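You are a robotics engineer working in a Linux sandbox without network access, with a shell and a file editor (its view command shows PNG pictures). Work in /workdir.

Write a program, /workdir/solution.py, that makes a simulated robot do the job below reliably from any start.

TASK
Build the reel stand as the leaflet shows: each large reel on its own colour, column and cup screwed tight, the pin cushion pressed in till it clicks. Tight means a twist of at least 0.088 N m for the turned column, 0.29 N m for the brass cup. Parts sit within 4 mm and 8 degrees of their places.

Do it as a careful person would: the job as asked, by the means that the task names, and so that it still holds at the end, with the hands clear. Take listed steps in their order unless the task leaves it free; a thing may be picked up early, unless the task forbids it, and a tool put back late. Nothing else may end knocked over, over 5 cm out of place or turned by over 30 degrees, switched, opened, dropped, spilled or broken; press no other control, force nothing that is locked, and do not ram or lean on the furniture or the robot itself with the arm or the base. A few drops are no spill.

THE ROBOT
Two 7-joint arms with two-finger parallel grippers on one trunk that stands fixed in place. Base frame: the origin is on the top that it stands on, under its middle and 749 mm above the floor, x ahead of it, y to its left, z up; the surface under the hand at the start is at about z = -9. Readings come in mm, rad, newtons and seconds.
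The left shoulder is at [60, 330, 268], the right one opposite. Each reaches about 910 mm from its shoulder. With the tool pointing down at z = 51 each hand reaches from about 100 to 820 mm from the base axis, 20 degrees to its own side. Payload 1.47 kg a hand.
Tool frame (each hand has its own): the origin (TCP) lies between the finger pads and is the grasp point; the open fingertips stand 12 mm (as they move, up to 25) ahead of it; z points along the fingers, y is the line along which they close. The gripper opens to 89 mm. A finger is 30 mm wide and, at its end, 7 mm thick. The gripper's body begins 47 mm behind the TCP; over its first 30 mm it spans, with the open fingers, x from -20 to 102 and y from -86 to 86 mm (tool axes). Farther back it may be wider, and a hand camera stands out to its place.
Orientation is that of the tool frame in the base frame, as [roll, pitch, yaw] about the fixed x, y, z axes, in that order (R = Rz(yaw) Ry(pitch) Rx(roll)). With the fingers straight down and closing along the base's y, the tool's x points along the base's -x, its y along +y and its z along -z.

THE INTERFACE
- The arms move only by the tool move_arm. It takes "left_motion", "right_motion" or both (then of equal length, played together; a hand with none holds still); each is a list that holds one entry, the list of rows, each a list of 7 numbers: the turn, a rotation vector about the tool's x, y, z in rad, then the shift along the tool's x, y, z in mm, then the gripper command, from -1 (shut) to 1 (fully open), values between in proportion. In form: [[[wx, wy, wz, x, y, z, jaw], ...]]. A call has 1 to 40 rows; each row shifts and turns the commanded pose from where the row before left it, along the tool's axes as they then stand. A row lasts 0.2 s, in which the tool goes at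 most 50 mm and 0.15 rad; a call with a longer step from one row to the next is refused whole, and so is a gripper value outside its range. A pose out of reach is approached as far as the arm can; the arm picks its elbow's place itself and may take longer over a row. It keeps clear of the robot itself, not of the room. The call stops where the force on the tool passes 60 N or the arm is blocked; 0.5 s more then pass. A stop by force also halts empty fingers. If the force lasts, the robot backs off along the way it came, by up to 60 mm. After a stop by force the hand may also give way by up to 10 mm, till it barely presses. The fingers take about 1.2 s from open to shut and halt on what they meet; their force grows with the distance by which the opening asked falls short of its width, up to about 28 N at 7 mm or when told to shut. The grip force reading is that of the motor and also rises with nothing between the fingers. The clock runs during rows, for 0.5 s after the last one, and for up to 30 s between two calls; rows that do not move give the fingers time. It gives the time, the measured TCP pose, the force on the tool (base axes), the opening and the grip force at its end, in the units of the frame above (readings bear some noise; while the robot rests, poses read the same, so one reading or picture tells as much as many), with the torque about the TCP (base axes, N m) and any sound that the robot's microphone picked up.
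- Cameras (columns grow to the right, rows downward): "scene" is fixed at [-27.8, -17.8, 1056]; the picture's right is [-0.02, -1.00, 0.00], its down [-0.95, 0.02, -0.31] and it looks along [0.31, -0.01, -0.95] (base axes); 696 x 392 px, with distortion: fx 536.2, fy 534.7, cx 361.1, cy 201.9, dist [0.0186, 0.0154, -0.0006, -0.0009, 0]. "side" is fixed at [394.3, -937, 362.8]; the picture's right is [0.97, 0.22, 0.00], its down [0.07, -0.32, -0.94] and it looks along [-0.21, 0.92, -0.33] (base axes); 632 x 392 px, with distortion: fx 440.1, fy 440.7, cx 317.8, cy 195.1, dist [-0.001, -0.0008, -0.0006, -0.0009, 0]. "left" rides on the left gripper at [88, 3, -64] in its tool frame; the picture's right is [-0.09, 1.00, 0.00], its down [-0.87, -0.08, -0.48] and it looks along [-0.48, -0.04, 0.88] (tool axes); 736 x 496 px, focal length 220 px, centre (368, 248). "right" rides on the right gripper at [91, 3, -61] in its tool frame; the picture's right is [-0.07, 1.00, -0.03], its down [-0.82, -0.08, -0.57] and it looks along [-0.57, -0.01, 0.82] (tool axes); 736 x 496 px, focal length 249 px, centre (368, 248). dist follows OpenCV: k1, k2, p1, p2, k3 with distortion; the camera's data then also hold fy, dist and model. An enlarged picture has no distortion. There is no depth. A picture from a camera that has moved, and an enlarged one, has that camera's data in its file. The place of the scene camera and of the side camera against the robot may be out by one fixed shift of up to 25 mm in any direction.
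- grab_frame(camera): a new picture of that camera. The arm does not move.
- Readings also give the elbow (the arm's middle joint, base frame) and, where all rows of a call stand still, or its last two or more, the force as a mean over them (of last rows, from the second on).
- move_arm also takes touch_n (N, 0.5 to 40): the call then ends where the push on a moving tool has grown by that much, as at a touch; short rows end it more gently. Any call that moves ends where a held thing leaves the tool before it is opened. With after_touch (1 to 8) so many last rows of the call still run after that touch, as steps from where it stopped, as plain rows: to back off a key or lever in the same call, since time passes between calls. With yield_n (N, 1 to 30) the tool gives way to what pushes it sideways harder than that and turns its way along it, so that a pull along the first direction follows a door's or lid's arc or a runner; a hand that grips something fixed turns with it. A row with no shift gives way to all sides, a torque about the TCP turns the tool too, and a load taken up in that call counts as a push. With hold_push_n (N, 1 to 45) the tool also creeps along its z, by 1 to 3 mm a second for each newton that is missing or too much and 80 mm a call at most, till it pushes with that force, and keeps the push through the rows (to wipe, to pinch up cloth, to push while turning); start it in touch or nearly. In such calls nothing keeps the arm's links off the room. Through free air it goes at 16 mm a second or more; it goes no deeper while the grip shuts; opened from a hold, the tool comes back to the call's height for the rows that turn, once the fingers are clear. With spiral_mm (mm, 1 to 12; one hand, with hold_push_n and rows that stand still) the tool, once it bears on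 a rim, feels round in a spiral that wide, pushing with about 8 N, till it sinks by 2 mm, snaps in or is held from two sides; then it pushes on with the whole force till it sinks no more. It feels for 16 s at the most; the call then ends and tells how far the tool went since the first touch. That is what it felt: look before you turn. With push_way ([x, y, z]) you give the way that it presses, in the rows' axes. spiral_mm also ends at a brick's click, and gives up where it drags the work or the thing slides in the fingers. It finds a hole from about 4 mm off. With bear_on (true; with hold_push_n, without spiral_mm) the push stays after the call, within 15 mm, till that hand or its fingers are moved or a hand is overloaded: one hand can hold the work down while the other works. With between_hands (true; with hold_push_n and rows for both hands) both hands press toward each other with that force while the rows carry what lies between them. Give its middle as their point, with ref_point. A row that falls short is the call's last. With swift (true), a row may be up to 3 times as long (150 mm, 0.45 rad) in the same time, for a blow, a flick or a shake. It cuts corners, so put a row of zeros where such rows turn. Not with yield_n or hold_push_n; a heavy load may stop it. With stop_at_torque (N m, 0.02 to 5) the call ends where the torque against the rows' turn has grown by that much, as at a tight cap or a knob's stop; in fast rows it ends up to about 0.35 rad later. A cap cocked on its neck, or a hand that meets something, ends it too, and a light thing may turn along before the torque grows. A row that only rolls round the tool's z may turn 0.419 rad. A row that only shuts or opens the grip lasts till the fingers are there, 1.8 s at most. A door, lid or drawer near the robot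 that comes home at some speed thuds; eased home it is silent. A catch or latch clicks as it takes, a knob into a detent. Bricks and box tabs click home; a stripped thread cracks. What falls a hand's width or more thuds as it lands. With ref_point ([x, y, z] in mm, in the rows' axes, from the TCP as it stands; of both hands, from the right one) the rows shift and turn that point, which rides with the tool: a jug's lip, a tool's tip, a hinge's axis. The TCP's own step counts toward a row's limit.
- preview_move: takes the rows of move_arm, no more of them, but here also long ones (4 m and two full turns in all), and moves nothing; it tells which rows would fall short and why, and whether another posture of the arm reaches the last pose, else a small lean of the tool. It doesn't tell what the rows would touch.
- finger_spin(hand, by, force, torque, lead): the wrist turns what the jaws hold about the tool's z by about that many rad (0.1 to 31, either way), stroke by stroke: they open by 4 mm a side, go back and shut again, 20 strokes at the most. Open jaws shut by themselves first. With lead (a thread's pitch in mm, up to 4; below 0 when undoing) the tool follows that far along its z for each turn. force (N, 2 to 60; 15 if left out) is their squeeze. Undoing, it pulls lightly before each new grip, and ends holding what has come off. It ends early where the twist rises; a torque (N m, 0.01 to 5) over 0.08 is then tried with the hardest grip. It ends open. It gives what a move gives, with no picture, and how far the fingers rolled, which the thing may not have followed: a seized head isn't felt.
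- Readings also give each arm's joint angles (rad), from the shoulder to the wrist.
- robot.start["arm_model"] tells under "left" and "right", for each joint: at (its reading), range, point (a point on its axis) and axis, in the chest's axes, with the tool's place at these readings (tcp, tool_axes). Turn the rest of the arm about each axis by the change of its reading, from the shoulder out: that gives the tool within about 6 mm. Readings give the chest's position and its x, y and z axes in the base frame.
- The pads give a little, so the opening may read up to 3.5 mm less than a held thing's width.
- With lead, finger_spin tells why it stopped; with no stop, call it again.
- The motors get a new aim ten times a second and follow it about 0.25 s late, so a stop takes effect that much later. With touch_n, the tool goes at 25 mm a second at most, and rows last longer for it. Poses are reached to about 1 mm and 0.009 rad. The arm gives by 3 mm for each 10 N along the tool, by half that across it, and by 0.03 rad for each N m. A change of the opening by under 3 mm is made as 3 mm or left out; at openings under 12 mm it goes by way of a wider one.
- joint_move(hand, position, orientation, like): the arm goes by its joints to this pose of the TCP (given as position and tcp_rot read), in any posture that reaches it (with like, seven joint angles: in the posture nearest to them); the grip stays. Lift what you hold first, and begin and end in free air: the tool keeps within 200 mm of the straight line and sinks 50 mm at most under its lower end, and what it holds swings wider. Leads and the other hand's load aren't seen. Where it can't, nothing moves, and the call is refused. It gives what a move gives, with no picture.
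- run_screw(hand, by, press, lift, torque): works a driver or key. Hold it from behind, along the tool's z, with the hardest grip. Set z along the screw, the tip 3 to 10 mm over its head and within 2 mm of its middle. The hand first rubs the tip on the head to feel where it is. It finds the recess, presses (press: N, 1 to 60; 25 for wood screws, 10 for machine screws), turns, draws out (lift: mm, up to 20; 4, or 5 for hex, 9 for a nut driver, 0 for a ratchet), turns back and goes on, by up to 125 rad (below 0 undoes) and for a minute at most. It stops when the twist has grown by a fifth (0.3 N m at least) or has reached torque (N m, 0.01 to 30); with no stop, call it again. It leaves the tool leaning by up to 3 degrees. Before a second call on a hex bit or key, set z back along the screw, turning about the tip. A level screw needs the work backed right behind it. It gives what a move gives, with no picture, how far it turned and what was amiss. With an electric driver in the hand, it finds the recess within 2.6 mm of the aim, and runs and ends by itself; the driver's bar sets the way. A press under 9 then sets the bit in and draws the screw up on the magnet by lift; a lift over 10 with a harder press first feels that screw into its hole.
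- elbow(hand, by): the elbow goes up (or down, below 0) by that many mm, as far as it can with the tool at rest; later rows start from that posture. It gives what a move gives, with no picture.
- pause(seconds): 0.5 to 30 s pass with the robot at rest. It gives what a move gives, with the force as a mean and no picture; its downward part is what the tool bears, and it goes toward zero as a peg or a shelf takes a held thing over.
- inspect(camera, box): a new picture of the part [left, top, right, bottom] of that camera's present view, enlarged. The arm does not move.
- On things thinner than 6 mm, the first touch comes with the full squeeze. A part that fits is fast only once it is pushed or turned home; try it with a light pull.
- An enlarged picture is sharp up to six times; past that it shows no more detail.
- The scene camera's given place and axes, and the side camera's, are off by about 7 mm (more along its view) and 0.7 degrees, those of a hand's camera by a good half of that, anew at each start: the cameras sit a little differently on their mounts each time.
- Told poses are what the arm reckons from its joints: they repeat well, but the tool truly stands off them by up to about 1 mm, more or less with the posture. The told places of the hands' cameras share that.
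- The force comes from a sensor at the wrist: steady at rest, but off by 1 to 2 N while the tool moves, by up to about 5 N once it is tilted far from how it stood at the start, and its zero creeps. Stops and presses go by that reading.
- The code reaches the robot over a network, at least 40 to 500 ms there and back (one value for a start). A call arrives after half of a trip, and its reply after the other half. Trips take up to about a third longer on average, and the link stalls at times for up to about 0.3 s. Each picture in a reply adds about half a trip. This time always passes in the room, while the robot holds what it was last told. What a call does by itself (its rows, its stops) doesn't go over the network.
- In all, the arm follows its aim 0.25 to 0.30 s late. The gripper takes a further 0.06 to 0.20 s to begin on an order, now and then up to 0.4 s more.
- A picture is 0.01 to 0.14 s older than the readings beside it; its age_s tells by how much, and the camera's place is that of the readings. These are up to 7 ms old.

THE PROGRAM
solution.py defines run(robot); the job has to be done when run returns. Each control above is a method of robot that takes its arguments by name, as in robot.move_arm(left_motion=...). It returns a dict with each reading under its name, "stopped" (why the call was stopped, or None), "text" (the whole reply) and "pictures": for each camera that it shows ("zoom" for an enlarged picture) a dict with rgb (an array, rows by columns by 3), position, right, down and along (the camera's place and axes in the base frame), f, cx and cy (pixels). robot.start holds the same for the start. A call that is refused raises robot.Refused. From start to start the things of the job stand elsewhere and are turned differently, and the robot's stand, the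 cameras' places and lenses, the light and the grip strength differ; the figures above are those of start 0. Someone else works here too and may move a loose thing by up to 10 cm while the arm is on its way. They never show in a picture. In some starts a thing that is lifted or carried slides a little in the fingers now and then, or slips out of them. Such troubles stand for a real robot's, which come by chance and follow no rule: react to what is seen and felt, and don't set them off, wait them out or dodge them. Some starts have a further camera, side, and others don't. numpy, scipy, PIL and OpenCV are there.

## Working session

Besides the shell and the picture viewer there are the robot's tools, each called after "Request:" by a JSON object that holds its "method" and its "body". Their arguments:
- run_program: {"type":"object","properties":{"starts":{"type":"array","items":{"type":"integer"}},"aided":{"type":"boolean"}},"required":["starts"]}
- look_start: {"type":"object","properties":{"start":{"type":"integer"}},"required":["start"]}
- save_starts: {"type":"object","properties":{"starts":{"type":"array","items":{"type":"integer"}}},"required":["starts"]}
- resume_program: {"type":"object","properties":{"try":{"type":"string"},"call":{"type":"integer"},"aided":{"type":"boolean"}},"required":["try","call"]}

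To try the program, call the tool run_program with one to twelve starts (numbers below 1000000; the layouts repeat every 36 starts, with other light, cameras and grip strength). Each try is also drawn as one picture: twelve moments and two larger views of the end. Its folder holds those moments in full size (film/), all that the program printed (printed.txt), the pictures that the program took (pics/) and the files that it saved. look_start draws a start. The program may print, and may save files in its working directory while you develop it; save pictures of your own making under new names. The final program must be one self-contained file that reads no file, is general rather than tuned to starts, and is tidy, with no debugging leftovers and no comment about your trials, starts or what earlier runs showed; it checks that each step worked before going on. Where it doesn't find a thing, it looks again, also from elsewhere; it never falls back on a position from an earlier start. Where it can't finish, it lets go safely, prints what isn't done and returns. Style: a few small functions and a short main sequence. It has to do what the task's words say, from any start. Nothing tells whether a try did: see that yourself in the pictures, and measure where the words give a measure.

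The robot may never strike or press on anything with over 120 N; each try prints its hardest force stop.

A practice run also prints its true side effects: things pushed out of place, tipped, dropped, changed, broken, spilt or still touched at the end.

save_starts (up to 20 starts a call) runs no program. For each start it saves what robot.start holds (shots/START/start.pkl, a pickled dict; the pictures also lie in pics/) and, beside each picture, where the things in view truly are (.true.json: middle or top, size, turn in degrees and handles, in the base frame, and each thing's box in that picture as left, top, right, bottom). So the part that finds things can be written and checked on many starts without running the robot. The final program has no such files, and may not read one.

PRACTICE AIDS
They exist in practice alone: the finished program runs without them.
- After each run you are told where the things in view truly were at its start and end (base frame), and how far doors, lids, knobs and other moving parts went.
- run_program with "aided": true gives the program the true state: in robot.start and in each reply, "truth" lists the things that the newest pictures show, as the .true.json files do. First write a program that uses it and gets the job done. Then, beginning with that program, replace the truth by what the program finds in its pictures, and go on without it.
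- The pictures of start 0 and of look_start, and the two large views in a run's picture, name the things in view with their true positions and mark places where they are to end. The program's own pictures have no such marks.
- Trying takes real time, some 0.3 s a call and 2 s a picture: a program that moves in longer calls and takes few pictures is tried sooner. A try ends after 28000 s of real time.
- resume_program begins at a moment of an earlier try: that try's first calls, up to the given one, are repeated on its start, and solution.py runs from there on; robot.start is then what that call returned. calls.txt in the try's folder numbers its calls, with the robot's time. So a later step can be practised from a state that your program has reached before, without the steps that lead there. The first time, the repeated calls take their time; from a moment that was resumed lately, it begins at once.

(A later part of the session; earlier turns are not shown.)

```bash
cd /workdir && wc -l src/*.py && cat src/a_head.py src/b_shapes.py src/c_vision.py
```

```text
   88 src/a_head.py
  129 src/b_shapes.py
  194 src/c_vision.py
  159 src/d_arm.py
  207 src/e_bench.py
  205 src/f_find.py
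  220 src/g_handle.py
  128 src/h_job.py
 1330 total
"""Builds the reel stand with two arms, guided by the hand cameras and the wrist sensors.

Lengths are in mm, angles in rad; a pose is a 4 x 4 matrix in the base frame.
"""
from contextlib import suppress
from dataclasses import dataclass, replace
from itertools import product

import cv2
import numpy as np
from numpy import pi
from numpy.linalg import inv, norm
from scipy.optimize import least_squares, linear_sum_assignment
from scipy.spatial.distance import cdist
from scipy.spatial.transform import Rotation


class Failed(Exception):
    """A step did not work out."""


class OutOfReach(Failed):
    """A move cannot be made; nothing has been disturbed."""


# ---------------------------------------------------------------- poses

def shift(x=0.0, y=0.0, z=0.0):
    pose = np.eye(4)
    pose[:3, 3] = x, y, z
    return pose


def turn(x=0.0, y=0.0, z=0.0):
    pose = np.eye(4)
    pose[:3, :3] = Rotation.from_rotvec([x, y, z]).as_matrix()
    return pose


def nudge(six):
    return shift(*six[:3]) @ turn(*six[3:])


def pivoted(pose, pivot, change):
    return pivot @ change @ inv(pivot) @ pose


def pointing(at, heading, tilt=0.0):
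    """The tool pointing down, with its camera looking along the heading; a tilt raises the camera."""
    return shift(*at) @ turn(z=heading) @ turn(y=pi + tilt)


def place(pose):
    return pose[:3, 3]


def rotvec(pose):
    return Rotation.from_matrix(pose[:3, :3]).as_rotvec()


def apply(pose, points):
    return np.asarray(points) @ pose[:3, :3].T + place(pose)


def unit(vectors):
    return vectors / (norm(vectors, axis=-1, keepdims=True) + 1e-9)


def wrap(angle):
    return (angle + pi) % (2 * pi) - pi


def bearing(vector):
    return np.arctan2(vector[1], vector[0])


def around(count, span=2 * pi):
    return np.arange(count) * span / count


def circle(count, radius=1.0):
    angles = around(count)
    return radius * np.c_[np.cos(angles), np.sin(angles), 0 * angles]


def box(xs, ys, zs, step):
    return np.array(list(product(*(np.linspace(a, b, int((b - a) / step) + 2) for a, b in (xs, ys, zs)))))


# ---------------------------------------------------------------- shapes

@dataclass
class Shape:
    """Turned bodies, further visible edges, and discs (x, y, z, radius) that fill the volume."""
    bodies: tuple = ()
    edges: tuple = ()
    discs: tuple = ()

    def __add__(self, other):
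        return Shape(self.bodies + other.bodies, self.edges + other.edges, self.discs + other.discs)

    def moved(self, to=(0, 0, 0), scale=1.0):
        return Shape(tuple((at * scale + to, profile * scale) for at, profile in self.bodies),
                     tuple(edge * scale + to for edge in self.edges),
                     tuple(np.multiply(disc, scale) + [*to, 0] for disc in self.discs))

    def posts(self, pose):
        """Upright cylinders (x, y, top, radius) that cover the shape at this pose."""
        discs = np.array(self.discs, float)
        posts = np.c_[apply(pose, discs[:, :3]), discs[:, 3]]
        posts[:, 2] += discs[:, 3] * norm(pose[:2, 2])
        return posts

    def rims(self, margin=0):
        return np.vstack([circle(12, radius + margin) + [x, y, z] for x, y, z, radius in self.discs])


def subdivide(corners, step=4):
    corners = np.array(corners, float)
    runs = [np.linspace(a, b, int(norm(b - a) / step) + 1, endpoint=False)
            for a, b in zip(corners, corners[1:])]
    return np.vstack(runs + [corners[-1]])


def turned(*profile):
    """A body of revolution, given as (radius, height) from the foot up."""
    closed = np.vstack([(0, profile[0][1]), subdivide(profile), (0, profile[-1][1])])
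    return Shape(bodies=((np.zeros(3), closed),), discs=tuple((0, 0, z, r) for r, z in subdivide(profile, 10)))


def line(*corners):
    points = subdivide(corners)
    return Shape(edges=(np.stack([points[:-1], points[1:]], 1),))


def rings(height, *radii):
    return sum((line(*(circle(48, r) + [0, 0, height])[np.arange(-1, 48)]) for r in radii), Shape())


def copies(shape, places):
    return sum((shape.moved(at) for at in places), Shape())


def surface(profile):
    return profile[:, :1, None] * circle(48) + profile[:, 1:, None] * [0, 0, 1]


def silhouette(profile, eye):
    """The edges of a turned body's mesh that lie between faces toward and away from the eye."""
    mesh = surface(profile)
    beside = np.roll(mesh, 1, 1)
    facing = (np.cross(mesh[1:] - beside[:-1], beside[1:] - mesh[:-1]) * (eye - mesh[1:])).sum(-1) > 0
    along = np.stack([mesh[:-1], mesh[1:]], 2)[facing != np.roll(facing, -1, 1)]
    across = np.stack([mesh, beside], 2)[1:-1][facing[1:] != facing[:-1]]
    return np.vstack([along, across])


def hidden(shape, points, eye):
    """Tests each line of sight where it crosses a body's sections, and where it comes nearest to its axis."""
    rays, covered = unit(eye - points), np.zeros(len(points), bool)
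    for at, profile in shape.bodies:
        starts, (radii, heights) = points - at, profile.T
        lengths = (heights - starts[:, 2:]) / (rays[:, 2:] + 1e-9)
        crossings = starts[:, None, :2] + lengths[..., None] * rays[:, None, :2]
        covered |= ((lengths > 0.7) & (norm(crossings, axis=2) < radii - 0.25)).any(1)
        nearest = -(starts * rays)[:, :2].sum(1) / (1 + 1e-9 - rays[:, 2] ** 2)
        x, y, z = (starts + np.maximum(nearest, 1)[:, None] * rays).T
        covered |= np.hypot(x, y) < np.interp(z, heights, radii, 0, 0) - 0.25
    return covered


def outline(shape, pose, eye, count):
    """Points and tangents, spread over the edges of the shape that are seen from the eye."""
    eye = apply(inv(pose), eye)
    edges = np.vstack([*shape.edges, *(silhouette(profile, eye - at) + at for at, profile in shape.bodies)])
    edges = edges[~hidden(shape, edges.mean(1), eye)]
    lengths = np.cumsum(np.minimum(norm(edges[:, 1] - edges[:, 0], axis=1), 4))
    edges = apply(pose, edges[np.searchsorted(lengths, around(count, lengths[-1]))])
    return edges.mean(1), unit(edges[:, 1] - edges[:, 0])


def reel(radius, height, label, bore):
    thread = 0.95 * radius
    return (turned((radius, 0), (radius, 3.5), (thread, 3.5), (thread, height - 3.5),
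                   (radius, height - 3.5), (radius, height))
            + rings(0, radius, label, bore) + rings(3.5, thread)
            + rings(height, radius, label, bore) + rings(height - 3.5, thread))


SPOTS = circle(5, 60) + [0, 0, 18]
HOLES = circle(4, 44) + [0, 0, 15]
SLOTS = np.array([[x, 0, 5] for x in (-54, -18, 18, 54)])
BASE = (turned((90, 0), (90, 16), (88, 18))
        + copies(rings(0.3, 22.5) + turned((3.5, 0), (3.5, 34), (2.4, 36)), SPOTS))
COLUMN = (turned((15, 0), (15, 16), (11.5, 25), (12.3, 46), (11.8, 54), (10.3, 63), (15, 68), (15, 72),
                 (3.8, 72), (3.8, 108), (2.5, 110)) + rings(0, 15, 4) + rings(72, 15))
LARGE = reel(17, 44, 14.45, 5.9)
SMALL = reel(12.5, 30, 10.6, 5.55)
TIER = (turned((61, 0), (61, 13.5), (59.5, 15), (14, 15), (14, 27), (13, 28)) + rings(28, 4.35)
        + copies(rings(0, 3.7, 6.8), HOLES))
CUP = turned((11, 0), (11, 2), (8.8, 10), (11, 19), (22, 19), (22, 30)) + rings(30, 22, 13.3) + rings(0, 11, 4)
PIN = turned((2.5, 0), (3.4, 2.4), (3.4, 41.6), (2.5, 44)) + rings(0, 2.5) + rings(44, 2.5)
CUSHION = (turned((12.5, 0), (12.5, 8), (19, 9), (21.5, 14), (21.3, 20.5), (18, 26), (13, 29), (5, 30))
           + rings(0, 12.5))
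BLOCK = (copies(turned((20, 0), (20, 20)), [(x, 0, 0) for x in range(-50, 51, 10)])
         + Shape(discs=tuple((x, y, 20, 8) for x in (-64, 64) for y in (-14, 14))))
FULL_BLOCK = (line((-70, -20, 20), (70, -20, 20), (70, 20, 20), (-70, 20, 20), (-70, -20, 20))
              + copies(turned((3.4, 15), (3.4, 41.6), (2.5, 44)), SLOTS))
LEAFLET = (line((100, -208, 173), (0, -208, 2), (0, 208, 2), (100, 208, 173))
           + line((47, -200, 82), (47, 200, 82)) + line((4, 0, 9), (47, 0, 82))
           + copies(line((47, 0, 82), (100, 0, 173)), [(0, y, 0) for y in (-100, 0, 100)])
           + Shape(discs=tuple((x, y, 2, 22) for x in range(20, 171, 30) for y in range(-189, 190, 27))))
ROBOT_FEET = (turned((57, 0), (57, 55), (38, 60), (38, 150))
              + copies(turned((64, 0), (64, 12), (50, 25), (50, 330))
                       + Shape(discs=tuple((x, y, 0, 20) for x in range(-60, 61, 20) for y in (-45, 0, 45))),
                       [(60, 330, 0), (60, -330, 0)]))


# ---------------------------------------------------------------- seeing

class View:
    """A hand camera's picture. `mount` is that camera's correction, shared by all its views."""

    def __init__(self, picture, mount):
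        self.image = np.log(picture["rgb"].astype(np.float32) + 15)
        self.size = complex(*self.image.shape[1::-1])
        self.focal, self.centre = picture["f"], complex(picture["cx"] - 0.5, picture["cy"] - 0.5)
        self.told = shift(*picture["position"])
        self.told[:3, :3] = np.transpose([picture[axis] for axis in ("right", "down", "along")])
        self.mount, self.fields = mount, {}
        self.hand, self.screens = [], []  # shapes with their poses, which may hide what is looked for

    @property
    def pose(self):
        return self.told @ self.mount

    def project(self, points):
        """Pixels as complex numbers, column + 1j * row."""
        x, y, z = np.moveaxis(apply(inv(self.pose), points), -1, 0)
        return self.centre + self.focal * (x + 1j * y) / np.maximum(z, 1)

    def border(self, pixels):
        rest = self.size - 1 - 1j - pixels
        return np.minimum(np.minimum(pixels.real, pixels.imag), np.minimum(rest.real, rest.imag))

    def colours(self, pixels, blur=0.7):
        return cv2.remap(cv2.GaussianBlur(self.image, (0, 0), blur), np.float32(pixels.real),
                         np.float32(pixels.imag), cv2.INTER_CUBIC, borderMode=cv2.BORDER_REPLICATE)

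    def edges(self, shrink):
        if shrink not in self.fields:
            self.fields[shrink] = edge_field(cv2.resize(self.image, None, None, shrink, shrink, cv2.INTER_AREA))
        return self.fields[shrink]

    def outline(self, shape, pose, count):
        eye = place(self.pose)
        points, tangents = outline(shape, pose, eye, count)
        seen = self.border(self.project(points)) > 3
        for screen, at in self.hand + self.screens:
            seen &= ~hidden(screen, apply(inv(at), points), apply(inv(at), eye))
        return points[seen], tangents[seen]


def edge_field(image):
    """Sharp edges as complex numbers of twice their normal's angle; soft shading is left out."""
    dx, dy = np.gradient(cv2.GaussianBlur(image, (0, 0), 0.5), axis=(0, 1))
    slopes = ((dx + 1j * dy) ** 2).sum(2)
    steep = np.sqrt(abs(slopes))
    sharp = np.maximum(steep - 0.85 * cv2.GaussianBlur(steep, (0, 0), 2.5), 0)
    return slopes / (abs(slopes) + 1e-9) * sharp / (sharp + 0.04)


class Chart:
    """The directions of the edges in some views, laid out on level planes over a part of the table."""

    def __init__(self, views, low, high, step):
        self.views, self.step, self.planes = views, step, {}
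        self.cells = np.moveaxis(np.mgrid[low[0]:high[0]:step, low[1]:high[1]:step], 0, -1)
        self.shape = self.cells.shape[:2]
        self.spare = self.shape[1] * int(180 / step)

    def covered(self, posts):
        mask = np.zeros(self.shape, np.uint8)
        for x, y, _, radius in np.rint((posts - [*self.cells[0, 0], 0, 0]) / self.step).astype(int).tolist():
            cv2.circle(mask, (y, x), radius, 1, -1)
        return mask > 0

    def plane(self, z):
        if z not in self.planes:
            points = np.insert(self.cells, 2, z, axis=2)
            total, weights = 0, 0.01
            for view in self.views:
                pixels, rays = view.project(points), place(view.pose) - points
                weight = np.clip(view.border(pixels) / 8, 0, 1) * unit(rays)[..., 2] ** 6
                image = view.colours(pixels, 0.4 * self.step * view.focal / max(rays[0, 0, 2], 50))
                total += weight * edge_field(image)
                weights += weight
            field = np.pad((total / weights).ravel(), self.spare)
            self.planes[z] = np.float32([field.real, field.imag])
        return self.planes[z]

    def match(self, points, tangents):
        """For each cell, how well the edges agree with an outline that is shifted there."""
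        wanted = -np.exp(2j * bearing(tangents.T))
        wanted -= 0.8 * wanted.mean()  # grain that runs all one way earns little
        score = np.zeros(self.shape, np.float32).ravel()
        for (x, y, z), way in zip(np.rint(points / [self.step, self.step, 3]).astype(int), wanted / abs(wanted).sum()):
            first = self.spare + x * self.shape[1] + y
            score += np.float32([way.real, way.imag]) @ self.plane(3 * z)[:, first:first + score.size]
        return score.reshape(self.shape)


def nearest_edges(view, points, tangents, reach):
    """Searches across an outline for edges: their pixels, the normals (in mm a pixel), their strengths."""
    pixels = view.project(points)
    along = view.project(points + 0.1 * tangents) - pixels
    along /= abs(along) + 1e-12
    per_mm = view.focal / apply(inv(view.pose), points)[:, 2].mean()
    half = int(2 * reach * per_mm) + 6
    steps = np.arange(-half, half + 1) / 2
    lines = pixels[:, None] + 1j * along[:, None] * steps
    left, right = (view.colours(lines + side * along[:, None], 1.2) for side in (-1, 1))
    across = norm((left + right)[:, 4:] - (left + right)[:, :-4], axis=2) / 2
    strength = across / (across + 0.06 + norm(left - right, axis=2)[:, 2:-2])
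    peaks = (across[:, 1:-1] >= across[:, 2:]) & (across[:, 1:-1] >= across[:, :-2])
    strength, steps = strength[:, 1:-1] * peaks, steps[3:-3]
    strength *= 1 - 0.4 * (steps / steps[0]) ** 2
    return pixels + 1j * along * steps[strength.argmax(1)], 1j * along / per_mm, strength.max(1)


def fit(view, shape, guess, pivot, slack, reach=1.5):
    """Draws a shape onto the picture's edges. Gives its pose and the share of its outline that is there.

    `slack` tells how far the pose may differ from the guess along and about the pivot's axes.
    """
    def posed(change):
        return pivoted(guess, pivot, nudge(change * slack))

    def misses(change):
        offsets = view.project(apply(posed(change), points)) - pixels
        return np.r_[np.arctan(3 * (offsets * normals.conj()).real / width) * strength, change]

    best = np.zeros(6)
    for width in np.geomspace(reach, 0.5, 5):
        points, tangents = view.outline(shape, posed(best), 300)
        if len(points) < 20:
            return guess, 0.0
        pixels, normals, strength = nearest_edges(view, points, tangents, width)
        points = apply(inv(posed(best)), points)
        best = least_squares(misses, best, method="lm", max_nfev=100).x
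    return posed(best), np.sum(strength > 0.4) / (len(strength) + 10)


def sweep(view, shape, guess, pivot, spans):
    """Of a grid of poses around the guess, the one whose outline agrees best with the picture."""
    points, tangents = view.outline(shape, guess, 160)
    if len(points) < 10:
        return guess
    shrink = np.clip(round(norm(place(view.pose) - place(pivot)) / view.focal / 0.7, 1), 0.2, 1)
    field = view.edges(shrink)
    wanted = np.exp(2j * np.angle(view.project(points + 0.1 * tangents) - view.project(points)))
    wanted -= 0.5 * wanted.mean()
    points = apply(inv(pivot), points)
    steps = np.repeat([1.0, 1.5 / norm(points, axis=1).max()], 3)
    grids = [step * np.arange(-int(span / step), int(span / step) + 1) for span, step in zip(spans, steps)]
    shifts, results = np.array(list(product(*grids[:3]))), []
    for angles in product(*grids[3:]):
        pixels = (view.project(apply(pivot, apply(turn(*angles), points) + shifts[:, None])) + 0.5 + 0.5j) * shrink
        cells = np.ravel_multi_index((pixels.imag.astype(int), pixels.real.astype(int)), field.shape, "clip")
        scores = (field.take(cells) * wanted).real.mean(1)
        results.append((scores.max() - 0.02 * norm(angles), *shifts[scores.argmax()], *angles))
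    return pivoted(guess, pivot, nudge(max(results)[1:]))


def search(chart, shape, rests, allowed=True, count=1):
    """The best few places on a chart for a shape in one of its resting poses, as (score, pose)."""
    best = np.zeros(chart.shape, np.float32)
    which = np.zeros(best.shape, int)
    for index, rest in enumerate(rests):
        points, tangents = outline(shape, rest, (0.1, 0, 3000), 120)
        level = abs(tangents[:, 2]) < 0.9
        score = chart.match(points[level], tangents[level]) * allowed
        which[score > best] = index
        best = np.maximum(best, score)
    found = []
    for _ in range(count):
        cell = np.unravel_index(best.argmax(), best.shape)
        found.append((best[cell], shift(*chart.cells[cell]) @ rests[which[cell]]))
        best[norm(chart.cells - chart.cells[cell], axis=2) < 18] = 0
    return found


def search_sizes(chart, shape, rests, scales, allowed=True):
    """The best place for a shape of unknown size, as (score, pose, scale)."""
    return max(((*search(chart, shape.moved(scale=scale), rests, allowed)[0], scale) for scale in scales),
               key=lambda found: found[0])


def facing(views, point):
    """The few views that show a point best."""
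    showing = [view for view in views if view.border(view.project(point)) > 15]
    return sorted(showing, key=lambda view: norm(place(view.pose) - point))[:3]


def hue(views, points):
    """Red and blue against green at some points, with each picture's colour cast taken out."""
    colours = [np.median(view.colours(view.project(points[None]))[0], 0) - np.median(view.image, (0, 1))
               for view in facing(views, points.mean(0))]
    red, green, blue = np.mean(colours, 0)
    return np.array([red - green, blue - green])
```

```bash
cd /workdir && cat src/d_arm.py src/e_bench.py
```

```text
# ---------------------------------------------------------------- arms

TIP = 24.5  # how far the fingertips stand ahead of the tool point
PLAY = 10  # by how much open fingers are wider than what they take
HOVER = shift(z=70)


class Link:
    """Passes calls on to the robot, and keeps its newest readings and all that it has told."""

    def __init__(self, robot):
        self.robot, self.readings, self.told = robot, dict(robot.start), []

    def __call__(self, control, **arguments):
        try:
            reply = getattr(self.robot, control)(**arguments)
        except self.robot.Refused as refusal:
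            raise OutOfReach(f"{control} was refused: {refusal}") from None
        self.readings.update(reply)
        self.told.append(reply["text"])
        return reply


class Arm:
    def __init__(self, link, name):
        self.link, self.name, self.side = link, name, 1 if name == "left" else -1
        self.model = {key: np.array(value, float) for key, value in link.readings["arm_model"][name].items()}
        self.chest = np.array(link.readings["chest position"])
        self.gap, self.mount = self.read("opening"), np.eye(4)
        self.camera = View(link("grab_frame", camera=name)["pictures"][name], self.mount)
        self.lens = inv(self.pose) @ self.camera.told
        self.home = pointing((270, self.side * 350, 500), pi)
        self.load = self.hold = None  # the part in the fingers, and its pose in the tool frame

    def read(self, name):
        return np.array(self.link.readings[f"{self.name}_{name}"], float)

    @property
    def pose(self):
        return nudge([*self.read("position"), *Rotation.from_euler("xyz", self.read("tcp_rot")).as_rotvec()])

    def outward(self, point):
        return bearing(point[:2] - self.model["point"][0, :2])

    def roll_left(self):
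        """How far the wrist can still roll on about the tool's z."""
        return 2.8 - self.read("joint angles")[6] * self.model["axis"][6] @ self.model["tool_axes"][2]

    def chain(self, joints):
        """The tool's pose, and a point and the axis of each joint, at these joint angles."""
        model, pose, points, axes = self.model, shift(*self.chest), [], []
        turns = Rotation.from_rotvec(model["axis"] * (joints - model["at"])[:, None]).as_matrix()
        for point, axis, rotation in zip(model["point"], model["axis"], turns):
            points.append(apply(pose, point))
            axes.append(pose[:3, :3] @ axis)
            pose[:3, :3] = pose[:3, :3] @ rotation
            pose[:3, 3] = points[-1] - pose[:3, :3] @ point
        pose[:3] = np.c_[pose[:3, :3] @ model["tool_axes"].T, apply(pose, model["tcp"])]
        return pose, np.array(points), np.array(axes)

    def converge(self, joints, goal, still):
        """Moves the joint angles, all but one, till the tool is at the goal. Tells whether it got there."""
        for _ in range(25):
            pose, points, axes = self.chain(joints)
            error = np.r_[place(goal) - place(pose), 300 * rotvec(goal @ inv(pose))]
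            if norm(error) < 0.3:
                return True
            rates = np.c_[np.cross(axes, place(pose) - points), 300 * axes].T * (np.arange(7) != still)
            step = rates.T @ np.linalg.solve(rates @ rates.T + 25 * np.eye(6), error)
            joints += step / max(1, 2 * abs(step).max())
        return False

    def solve(self, goal):
        """Joint angles for a pose, with the elbow up and every joint off its limits; else None."""
        sense, outward = self.model["axis"][0, 2], self.outward(apply(goal, [0, 0, -200]))
        joints = np.array([sense * outward, 0, 0, 2.2, 0, 0.8, -sense * wrap(bearing(goal[:, 0]) - outward)])
        if not self.converge(joints, goal, 2):
            return None
        swivel = np.clip(joints[0] + 0.25, 0, 1) * np.clip(1 - 4 * joints[1], 0, 1)
        joints[[0, 2]] += -swivel, swivel  # an elbow that is drawn back must not swing out toward a wall
        reached, (low, high) = self.converge(joints, goal, 0), self.model["range"].T
        joints[6] = wrap(joints[6])
        return joints if reached and min(*(joints - low), *(high - joints)) > 0.08 else None

    def limbs(self, joints):
        """Centres of balls, of some 55 mm radius, along the arm from the shoulder to the gripper."""
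        pose, points, axes = self.chain(joints)
        housings = [points[joint] + aside * axes[joint] + share * (points[joint + 1] - points[joint])
                    for joint, aside in ((1, -65), (1, 15), (3, -25), (3, 70)) for share in (0, 0.45)]
        return np.vstack([housings, subdivide([*points, apply(pose, [0, 0, -60])], 60)])

    def hull(self, gap):
        """Points on the hand, in the tool frame."""
        half = gap / 2
        finger = np.vstack([box((-15, 15), (half, half + 7), (11, TIP), 7),
                            box((-15, 15), (half, half + 13), (-20, 11), 9),
                            box((-17, 17), (half, half + 20), (-32, -20), 12),
                            box((-17, 17), (0, half + 35), (-47, -32), 16),
                            box((-25, 25), (0, half + 46), (-130, -47), 18)])
        camera = apply(self.lens, box((-16, 16), (-16, 16), (-32, 2), 12))
        return np.vstack([finger, finger * [1, -1, 1], camera, box((-56, -30), (-17, 17), (-125, -85), 18)])

    def play(self, rows, **options):
        """Runs rows of (turn, shift). Tells whether a touch or twist that was asked for ended them."""
        rows = [[*map(float, row), float(np.clip(self.gap / 44.5 - 1, -1, 1))] for row in rows]
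        for first in range(0, len(rows), 40):
            reply = self.link("move_arm", **{f"{self.name}_motion": [rows[first:first + 40]]}, **options)
            stop = reply["stopped"]
            if stop and (not options or "left the tool" in stop):
                raise Failed(stop)
            if stop:
                return True
        return False

    def move(self, goal, step=35.0, **options):
        """Goes straight to a pose, by so many mm a row at most."""
        change = inv(self.pose) @ goal
        spin = rotvec(change)
        count = int(max(norm(place(change)) / step, norm(spin) / 0.13)) + 1
        return self.play([np.r_[spin, apply(turn(*(-spin * row / count)), place(change))] / count
                          for row in range(count)], **options)

    def preview(self, goal):
        change = inv(self.pose) @ goal
        row = np.r_[rotvec(change), place(change), 0].tolist()
        if "fall short" in self.link("preview_move", **{f"{self.name}_motion": [[row]]})["text"]:
            raise OutOfReach("the arm would fall short")

    def swing(self, joints):
        goal = self.chain(joints)[0]
        angles = Rotation.from_matrix(goal[:3, :3]).as_euler("xyz")
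        stop = self.link("joint_move", hand=self.name, position=place(goal).tolist(),
                         orientation=angles.tolist(), like=joints.tolist())["stopped"]
        if stop:
            raise Failed(stop)

    def grip(self, gap):
        self.gap = gap
        self.play(np.zeros((1, 6)))

    def press(self, force, rows=6, spin=0.0, **options):
        """Pushes straight down, rolling by `spin` in each row."""
        return self.play([[0, 0, spin, 0, 0, 0]] * rows, hold_push_n=force,
                         push_way=(-self.pose[2, :3]).tolist(), **options)

    def look(self, shape, pose, margin, past_load=True):
        """An enlarged view of where a shape is expected."""
        self.camera.told = self.pose @ self.lens
        pixels, size = self.camera.project(apply(pose, shape.rims(margin))), self.camera.size
        across, down = np.clip(pixels.real, 0, size.real), np.clip(pixels.imag, 0, size.imag)
        corners = [int(edge) for edge in (across.min(), down.min(), across.max(), down.max())]
        view = View(self.link("inspect", camera=self.name, box=corners)["pictures"]["zoom"], self.mount)
        pads = [(x, side * (self.read("opening") / 2 + 6), 0) for x in (-10, -3, 3, 10) for side in (-1, 1)]
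        view.hand.append((copies(turned((6.5, -45), (6.5, TIP)), pads), self.pose))
        if self.load and past_load:
            view.hand.append((self.load.shape, self.pose @ self.hold))
        return view



# ---------------------------------------------------------------- the bench

@dataclass(eq=False)
class Thing:
    name: str
    shape: Shape
    host: str = None  # what it goes on
    seat: tuple = (0, 0, 0)  # where its foot belongs on the stand
    waist: float = 0  # the height on it down to which the fingers go
    depth: float = 0  # how far it sinks onto its host
    proud: float = 0  # how much of that is left for screwing or pressing
    tilts: tuple = (0,)  # the ways it can come to rest
    pose: np.ndarray = None
    lay: np.ndarray = None  # its pose before it was lifted
    marks: Shape = None  # what to look for, where that is not its shape

    @property
    def looks(self):
        return self.marks or self.shape

    @property
    def height(self):
        return self.shape.rims()[:, 2].max()

    def width(self, low, high):
        profile = subdivide(self.shape.bodies[0][1], 1)
        return 2 * profile[(profile[:, 1] > low) & (profile[:, 1] < high), 0].max()

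    @property
    def middle(self):
        return self.middle_at(self.pose)

    def middle_at(self, pose):
        return apply(pose, [0, 0, self.height / 2])


DECKS = {"base": 18, "tier": 105}  # the heights of the stand's flat tops


def parts_list():
    """The parts in the leaflet's order."""
    rows = [("column", COLUMN, "base", [(0, 0, 18)], (57, 13, 4), (pi / 2, 0)),
            ("large reel", LARGE, "base", SPOTS, (20, 36, 0), (0, pi / 2)),
            ("tier", TIER, "base", [(0, 0, 90)], (17.5, 38, 0), (0,)),
            ("cup", CUP, "tier", [(0, 0, 118)], (15, 10, 4), (0, 1.05, pi / 2, pi)),
            ("pin", PIN, "tier", HOLES + [0, 0, 78], (22, 12, 0), (pi / 2,)),
            ("small reel", SMALL, "tier", HOLES + [0, 0, 90], (14, 32, 0), (0, pi / 2)),
            ("cushion", CUSHION, "cup", [(0, 0, 140)], (11, 8, 1.5), (0, 0.95, pi / 2, pi))]
    return [Thing(name, shape, host, seat, *sizes, tilts)
            for name, shape, host, seats, sizes, tilts in rows for seat in seats]


class Bench:
    """The arms, and what is known of the things in front of them."""

    def __init__(self, robot):
        self.link = Link(robot)
        self.arms = [Arm(self.link, name) for name in ("left", "right")]
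        self.base, self.block = Thing("base", BASE), Thing("block", BLOCK)
        self.leaflet, self.feet = Thing("leaflet", LEAFLET), Thing("robot", ROBOT_FEET, pose=np.eye(4))
        self.scale, self.built, self.loose = 1.0, [self.base], parts_list()
        self.sized, self.surveys = False, 0
        self.misses, self.tried = [], []  # for the part at hand: where it was not to be had, and poses already tried

    @property
    def table(self):
        return self.base.pose[2, 3]

    @property
    def deck(self):
        return [thing for thing in self.built if thing.name in DECKS][-1]

    def resize(self):
        """Gives the things the size that the base was found to have."""
        for thing in (self.base, self.block, *self.loose):
            thing.shape, thing.seat = thing.shape.moved(scale=self.scale), np.multiply(thing.seat, self.scale)
            thing.waist, thing.depth = thing.waist * self.scale, thing.depth * self.scale
        self.block.marks, self.sized = FULL_BLOCK.moved(scale=self.scale), True

    def things(self, skip=()):
        return [thing for thing in (self.feet, self.leaflet, self.block, *self.built, *self.loose)
                if thing.pose is not None and thing not in skip]

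    def other(self, arm):
        return self.arms[arm is self.arms[0]]

    def host(self, part):
        return next(thing for thing in self.built if thing.name == part.host)

    def seat(self, part):
        return self.base.pose @ shift(*part.seat)

    def set_stand(self, thing, pose):
        """Puts the stand where one of its parts was seen."""
        for each in self.built:
            each.pose = pose @ shift(*np.subtract(each.seat, thing.seat))

    def tick_off(self):
        """Counts the next part as built. Pins show how the tier is turned once its holes are covered."""
        part = self.loose.pop(0)
        self.built.append(part)
        part.pose, host = self.seat(part), self.host(part)
        if part.name == "pin":
            host.marks = host.looks + part.shape.moved(part.seat - host.seat)

    def missed(self, point):
        return sum(norm(point - miss) < 12 for miss in self.misses)

    def screens(self, point, but):
        return [(thing.shape, thing.pose) for thing in self.things([but]) if norm(thing.middle - point) < 120]

    def posts(self, skip=()):
        return np.vstack([thing.shape.posts(thing.pose) for thing in self.things(skip)])

    def clearance(self, points, skip=()):
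        """Each point's distance from the nearest thing, up to 80 mm."""
        room, posts = np.full(len(points), 80.0), self.posts(skip)
        outside = posts[:, :3] - np.clip(posts[:, :3], points.min(0), points.max(0) + [0, 0, np.inf])
        for x, y, top, radius in posts[norm(outside, axis=1) < posts[:, 3] + 80]:
            aside = np.hypot(points[:, 0] - x, points[:, 1] - y) - radius
            room = np.minimum(room, np.maximum(aside, points[:, 2] - top))
        if self.leaflet.pose is not None:
            x, y, z = apply(inv(self.leaflet.pose), points).T
            room = np.minimum(room, np.max([0.5 * z - 0.87 * x - 4, abs(y) - 215, z - 290], 0))
        return room


# ---------------------------------------------------------------- getting about

def stations(start, end):
    """Joint angles on a way that changes the posture only over the table, not out to the side."""
    first, last = (np.r_[max(joints[0], -0.12 - joints[2]), joints[1:]] for joints in (start, end))
    return [start, *np.linspace(first, last, int(abs((last - first)[[0, 2]].sum())) + 2), end]


def headroom(bench, arm, start, end):
    """How near the hand and its load come to anything between two poses, up to 20 mm."""
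    ends = [arm.solve(start) if start[2, 3] > arm.pose[2, 3] else arm.read("joint angles"), arm.solve(end)]
    if any(joints is None for joints in ends):
        return -np.inf
    hand = arm.hull(arm.read("opening"))
    if arm.load:
        hand = np.vstack([hand, apply(arm.hold, arm.load.shape.rims())])
    return min(20, *(bench.clearance(apply(arm.chain(joints)[0], hand), [arm.load]).min()
                     for joints in subdivide(stations(*ends), 0.15)))


def glide(bench, arm, goal):
    """Takes the hand to a pose by the lowest way that is clear."""
    best = (0, None, None)
    for floor in (0, 160, 200, 240, 300, 400):
        ends = [shift(z=max(0, floor - pose[2, 3])) @ pose for pose in (arm.pose, goal)]
        best = max(best, (headroom(bench, arm, *ends), *ends), key=lambda way: way[0])
        if best[0] >= 20:
            break
    room, start, end = best
    if room <= 0:
        raise OutOfReach("the hand has no clear way")
    if start[2, 3] > arm.pose[2, 3] + 1:
        arm.move(start)
    for joints in stations(arm.read("joint angles"), arm.solve(end)):
        if abs(joints - arm.read("joint angles")).max() > 0.05:
            arm.swing(joints)
    arm.move(goal)


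def park(bench, arm):
    if norm(place(arm.pose) - place(arm.home)) > 10:
        glide(bench, arm, arm.home)


def travel(bench, arm, goal):
    park(bench, bench.other(arm))
    glide(bench, arm, goal)


def hover(bench, options, what):
    """Brings a hand over the easiest (effort, arm, pose, ...) that the robot can do. Gives that choice."""
    for cost, arm, tool, *more in sorted(options, key=lambda option: option[0]):
        if cost < np.inf:
            with suppress(OutOfReach):
                travel(bench, arm, HOVER @ tool)
                arm.preview(tool)
                bench.tried.append(tool)
                return arm, tool, *more
    raise OutOfReach(f"no hand can get at {what}")


def effort(bench, arm, tool, gap, part=None):
    """How awkward a pose is for an arm: infinite where it is out of reach or would hit something."""
    hand = apply(tool, arm.hull(gap))
    if hand[:, 2].min() < bench.table + 0.3 or tool[2, 2] > -0.5:
        return np.inf
    room, joints = bench.clearance(hand, [part]).min(), arm.solve(tool)
    if room < 1 or joints is None or arm.solve(HOVER @ tool) is None:
        return np.inf
    limbs, other = arm.limbs(joints), bench.other(arm)
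    parked = other.limbs(other.solve(other.home))
    apart = min(cdist(limbs, parked).min() - 115, cdist(hand, parked).min() - 55)
    if apart < 1 or bench.clearance(limbs[-6:-1], [part]).min() < 45:
        return np.inf
    extent = np.maximum(abs(hand).max(0), abs(limbs).max(0) + 55)[:2]
    beyond = extent - np.maximum(abs(place(tool)[:2]) + 50, (640, 450))  # there may be a wall
    again = sum(norm(place(old) - place(tool)) < 30 and norm(rotvec(inv(old) @ tool)) < 0.3 for old in bench.tried)
    return 5 * again + 12 / room + 60 / apart + 0.1 * joints[6] ** 2 + 0.1 * beyond.clip(0).sum()
```

```bash
cd /workdir && cat src/f_find.py
```

```text
# ---------------------------------------------------------------- finding things

SIZES = np.arange(0.9, 1.11, 0.02)


def overlook(bench):
    """Pictures of the whole table, from other places each time."""
    views, (ahead, aside, _) = [], circle(5, 30)[bench.surveys % 5] * (bench.surveys > 0)
    bench.surveys += 1
    for arm in bench.arms:
        arm.grip(89)
        for x, y, tilt, aim in ((330, 345, 0, 160), (400, 345, 0.35, 460), (400, 110, 0.35, 460), (310, 110, 0, 160)):
            travel(bench, arm, pointing((x - abs(ahead), arm.side * (y - abs(aside)), 400), pi, tilt))
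            views.append(arm.look(BASE, shift(aim, arm.side * y * 1.2), 115))
    return views


def find_stand(bench, views, scales):
    """Finds the stand by its top deck and what stands on that; its x axis is to point at the red spot."""
    chart, deck = Chart(views, (60, -500), (640, 500), 3 if bench.deck is bench.base else 2), bench.deck
    level = shift(z=-5) if deck.pose is None else shift(z=bench.table) @ turn(z=bearing(deck.pose[:, 0]))
    shape = sum((thing.shape.moved(thing.seat) for thing in bench.built[bench.built.index(deck):]), Shape())
    rests = [level @ turn(z=yaw - pi / 5) for yaw in around(24, 2 * pi / 5)]
    _, pose, scale = search_sizes(chart, shape, rests, scales)
    if deck is bench.base:
        hues = [hue(views, apply(pose, (circle(12, 12) + spot) * scale * bench.scale)) for spot in SPOTS]
        pose = pose @ turn(z=around(5)[np.argmax(np.array(hues)[:, 0])])
    bench.set_stand(bench.base, pose)
    return scale


def find_leaflet(bench, views):
    chart = Chart(views, (380, -620), (800, 620), 3)
    rests = [shift(z=bench.table) @ turn(z=yaw) for yaw in np.arange(-0.32, 0.33, 0.02)]
    _, pose, scale = search_sizes(chart, LEAFLET, rests, SIZES, abs(chart.cells[..., 1]) < 380)
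    bench.leaflet.pose = pose * [scale, scale, scale, 1]


def circle_base(bench, arm):
    """Views of the base from several sides, each with the base's pose as seen from the camera."""
    sightings, shape = [], BASE.moved(scale=bench.scale)
    for spin, distance, tilt in ((0, 400, 0), (-1.1, 280, 0), (-2.2, 140, 0), (-1.3, 170, 0.4), (0, 170, -0.3),
                                 (1.3, 170, 0.4), (2.2, 140, 0)):
        pose = bench.base.pose
        tool = pointing(place(pose), arm.outward(place(pose)) + pi + spin, tilt) @ shift(z=-distance - 5)
        if effort(bench, arm, tool, 89) == np.inf:
            continue
        with suppress(OutOfReach):
            travel(bench, arm, tool)
            view = arm.look(shape, pose, 15)
            pose = sweep(view, shape, pose, pose, (15, 15, 0, 0, 0, 0.06))
            pose, quality = fit(view, shape, pose, pose, (9, 9, 9, 0.03, 0.03, 0.1), 8)
            if quality < 0.7:
                raise Failed("the base is not where it was seen")
            sightings.append((view, inv(view.pose) @ pose))
            bench.base.pose = shift(*place(pose)[:2], bench.table) @ turn(z=bearing(pose[:, 0]))
    return sightings


def calibrate(bench):
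    """Finds how the cameras sit on the hands, along with the base's place and size."""
    def misses(x):
        spots, mounts = apply(base(x), SPOTS * x[4]), x[5:].reshape(2, 6)
        rays = [unit(apply(inv(view.told @ nudge(mount)), spots)) - unit(apply(seen, SPOTS * bench.scale))
                for mount, own in zip(mounts, sightings) for view, seen in own]
        return np.r_[400 * np.ravel(rays), np.ravel(mounts / np.repeat([4, 0.007], 3))]

    def base(x):
        return bench.base.pose @ shift(*x[:3]) @ turn(z=x[3])

    sightings = [circle_base(bench, arm) for arm in bench.arms]
    best = least_squares(misses, np.r_[np.zeros(4), bench.scale, np.zeros(12)], loss="soft_l1", f_scale=0.5)
    if min(map(len, sightings)) < 3 or np.percentile(abs(best.fun[:-12]), 90) > 1.5:
        raise Failed("the views of the base do not agree")
    bench.base.pose, bench.scale = base(best.x), best.x[4]
    for arm, mount in zip(bench.arms, best.x[5:].reshape(2, 6)):
        arm.mount[:] = nudge(mount)


def resting(thing, tilt):
    """Poses of a thing that rests on a level at this tilt, with its middle over the origin."""
    pose = turn(y=tilt) @ shift(z=-thing.height / 2)
    points = apply(pose, thing.shape.rims())
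    span = 2 * pi if 0 < tilt < pi else {"tier": pi / 2, "block": pi}.get(thing.name, 0)
    yaws = around(int(span * points[:, 0].max() / 3.5) + 1, span)
    return [shift(z=-points[:, 2].min()) @ turn(z=yaw) @ pose for yaw in yaws]


def guesses(bench, chart, thing, thorough):
    """Where the chart suggests that things of this kind lie; if thorough, in any way and also on the stand."""
    posts, poses = bench.posts(), []
    decks = [(DECKS[deck.name] * bench.scale, chart.covered(deck.shape.posts(deck.pose)))
             for deck in bench.built if deck.name in DECKS and thorough]
    for tilt, (height, area) in product(thing.tilts if thorough else thing.tilts[:1], [(0, True), *decks]):
        free = area & ~chart.covered(posts[posts[:, 2] > bench.table + height + 1])
        rests = [shift(z=bench.table + height) @ rest for rest in resting(thing, tilt)]
        poses += [pose for _, pose in search(chart, thing.looks, rests, free, 2 if height else 12)]
    return poses


def doubt(bench, views, thing, pose):
    """What speaks against an unexpected sighting: an odd way or place to lie, or that it runs on like a seam."""
    axis = apply(pose, np.outer(np.linspace(-0.5, 1.5, 21), [0, 0, thing.height]))
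    odd = [abs(pose[2, 2] - np.cos(thing.tilts[0])) > 0.1, axis[10, 2] > bench.table + thing.height / 2 + 10]
    contrast = 1
    if thing.name == "pin":
        for view in facing(views, axis[10])[:1]:
            colours = view.colours(view.project(axis[None]))[0]
            contrast = min(1, *(norm(colours[6:15].mean(0) - ends.mean(0)) for ends in (colours[1:5], colours[16:20])))
    return 0.1 + 0.08 * sum(odd) + 0.3 * (1 - contrast)


def rate(bench, views, thing, guess):
    """How well the pictures show a thing near a guessed pose, and the pose as fitted."""
    middle, qualities = thing.middle_at(guess), []
    for view in facing(views, middle):
        view.screens = bench.screens(middle, thing)
        if not qualities:
            guess = sweep(view, thing.looks, guess, shift(*middle), (7, 7, 0, 0, 0, 0.06))
        pose, quality = fit(view, thing.looks, guess, shift(*middle), (2, 2, 0, 0, 0, 0.05))
        if quality:
            guess = guess if qualities else pose
            qualities.append(quality)
    return np.mean(sorted(qualities)[-2:] or [0]), guess


def find_kind(bench, views, chart, group, likely, thorough):
    """Gives the things of one kind the best of the places that were expected or that the chart suggests."""
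    kind, rated = group[0], []
    for index, guess in enumerate(likely + guesses(bench, chart, kind, thorough)):
        quality, pose = rate(bench, views, kind, guess)
        quality -= 0.2 * bench.missed(kind.middle_at(pose))
        rated.append((quality - (index >= len(likely)) * doubt(bench, views, kind, pose), pose))
    for thing in group:
        quality, pose = max(rated, key=lambda one: one[0], default=(0, None))
        if quality > 0.4:
            thing.pose = pose
            rated = [one for one in rated if norm(kind.middle_at(one[1]) - thing.middle) > 15]


def find_parts(bench, views):
    """Looks for every loose thing; the striking kinds and the next part claim their places first."""
    chart, sought = Chart(views, (-60, -680), (680, 680), 1.5), bench.loose[0]
    things = [bench.block, *bench.loose]
    expected = [(thing.name, thing.pose) for thing in things if thing.pose is not None]
    expected.append((sought.name, bench.seat(sought)))
    for thing in things:
        thing.pose = None
    for name in dict.fromkeys(("tier", "block", sought.name, "cup", "cushion", "large reel", "small reel", "pin")):
        group, likely = [thing for thing in things if thing.name == name], [p for n, p in expected if n == name]
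        if name == "pin" and bench.block.pose is not None:
            likely += [bench.block.pose @ shift(*slot * bench.scale) for slot in SLOTS]
        if group:
            find_kind(bench, views, chart, group, likely, name == sought.name and bench.surveys > 1)


def share_out(bench, views):
    """Settles which large reel goes on which spot by colour; of like parts, the easiest goes first."""
    for name in ("large reel", "pin", "small reel"):
        group = [part for part in bench.loose if part.name == name]
        found = [replace(part) for part in group if part.pose is not None]
        found.sort(key=lambda one: (bench.missed(one.middle), one.pose[2, 2] < 0.9,
                                    norm(one.middle - place(bench.seat(group[0])))))
        pairs = zip(group, found)
        if found and name == "large reel":
            ring = circle(12, 10 * bench.scale)
            spots = [hue(views, apply(bench.seat(part), ring)) for part in group]
            reels = [hue(views, one.middle + ring + [0, 0, one.height / 2]) for one in found]
            pairs = [(group[i], found[j]) for i, j in zip(*linear_sum_assignment(cdist(spots, reels) ** 2))]
        for part in group:
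            part.pose = None
        for part, one in pairs:
            part.pose = one.pose


def survey(bench):
    """Takes stock of the table; the first time, it also sizes the base and sets the cameras right."""
    views = overlook(bench)
    if not bench.sized:
        bench.base.pose, bench.scale = None, 1.0
        bench.scale = find_stand(bench, views, SIZES[::2])
        find_leaflet(bench, views)
        calibrate(bench)
        bench.resize()
    find_stand(bench, views, [1.0])
    quality, pose = rate(bench, views, bench.deck, bench.deck.pose)
    bench.set_stand(bench.deck, pose)
    if quality < 0.5:
        raise Failed("the stand is not to be seen")
    find_leaflet(bench, views)
    find_parts(bench, views)
    share_out(bench, views)


def locate(bench, arm, thing):
    """A close look at a thing that should be about where it was last seen. Gives its pose."""
    view, pivot = arm.look(thing.shape, thing.pose, 18), shift(*thing.middle)
    view.screens = bench.screens(thing.middle, thing)
    pose = sweep(view, thing.looks, thing.pose, pivot, (10, 10, 0, 0, 0, 0.1))
    pose, quality = fit(view, thing.looks, pose, pivot, (2, 2, 0, 0, 0, 0.05))
    if quality < 0.55:
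        raise Failed(f"the {thing.name} is not where it was seen")
    return pose
```

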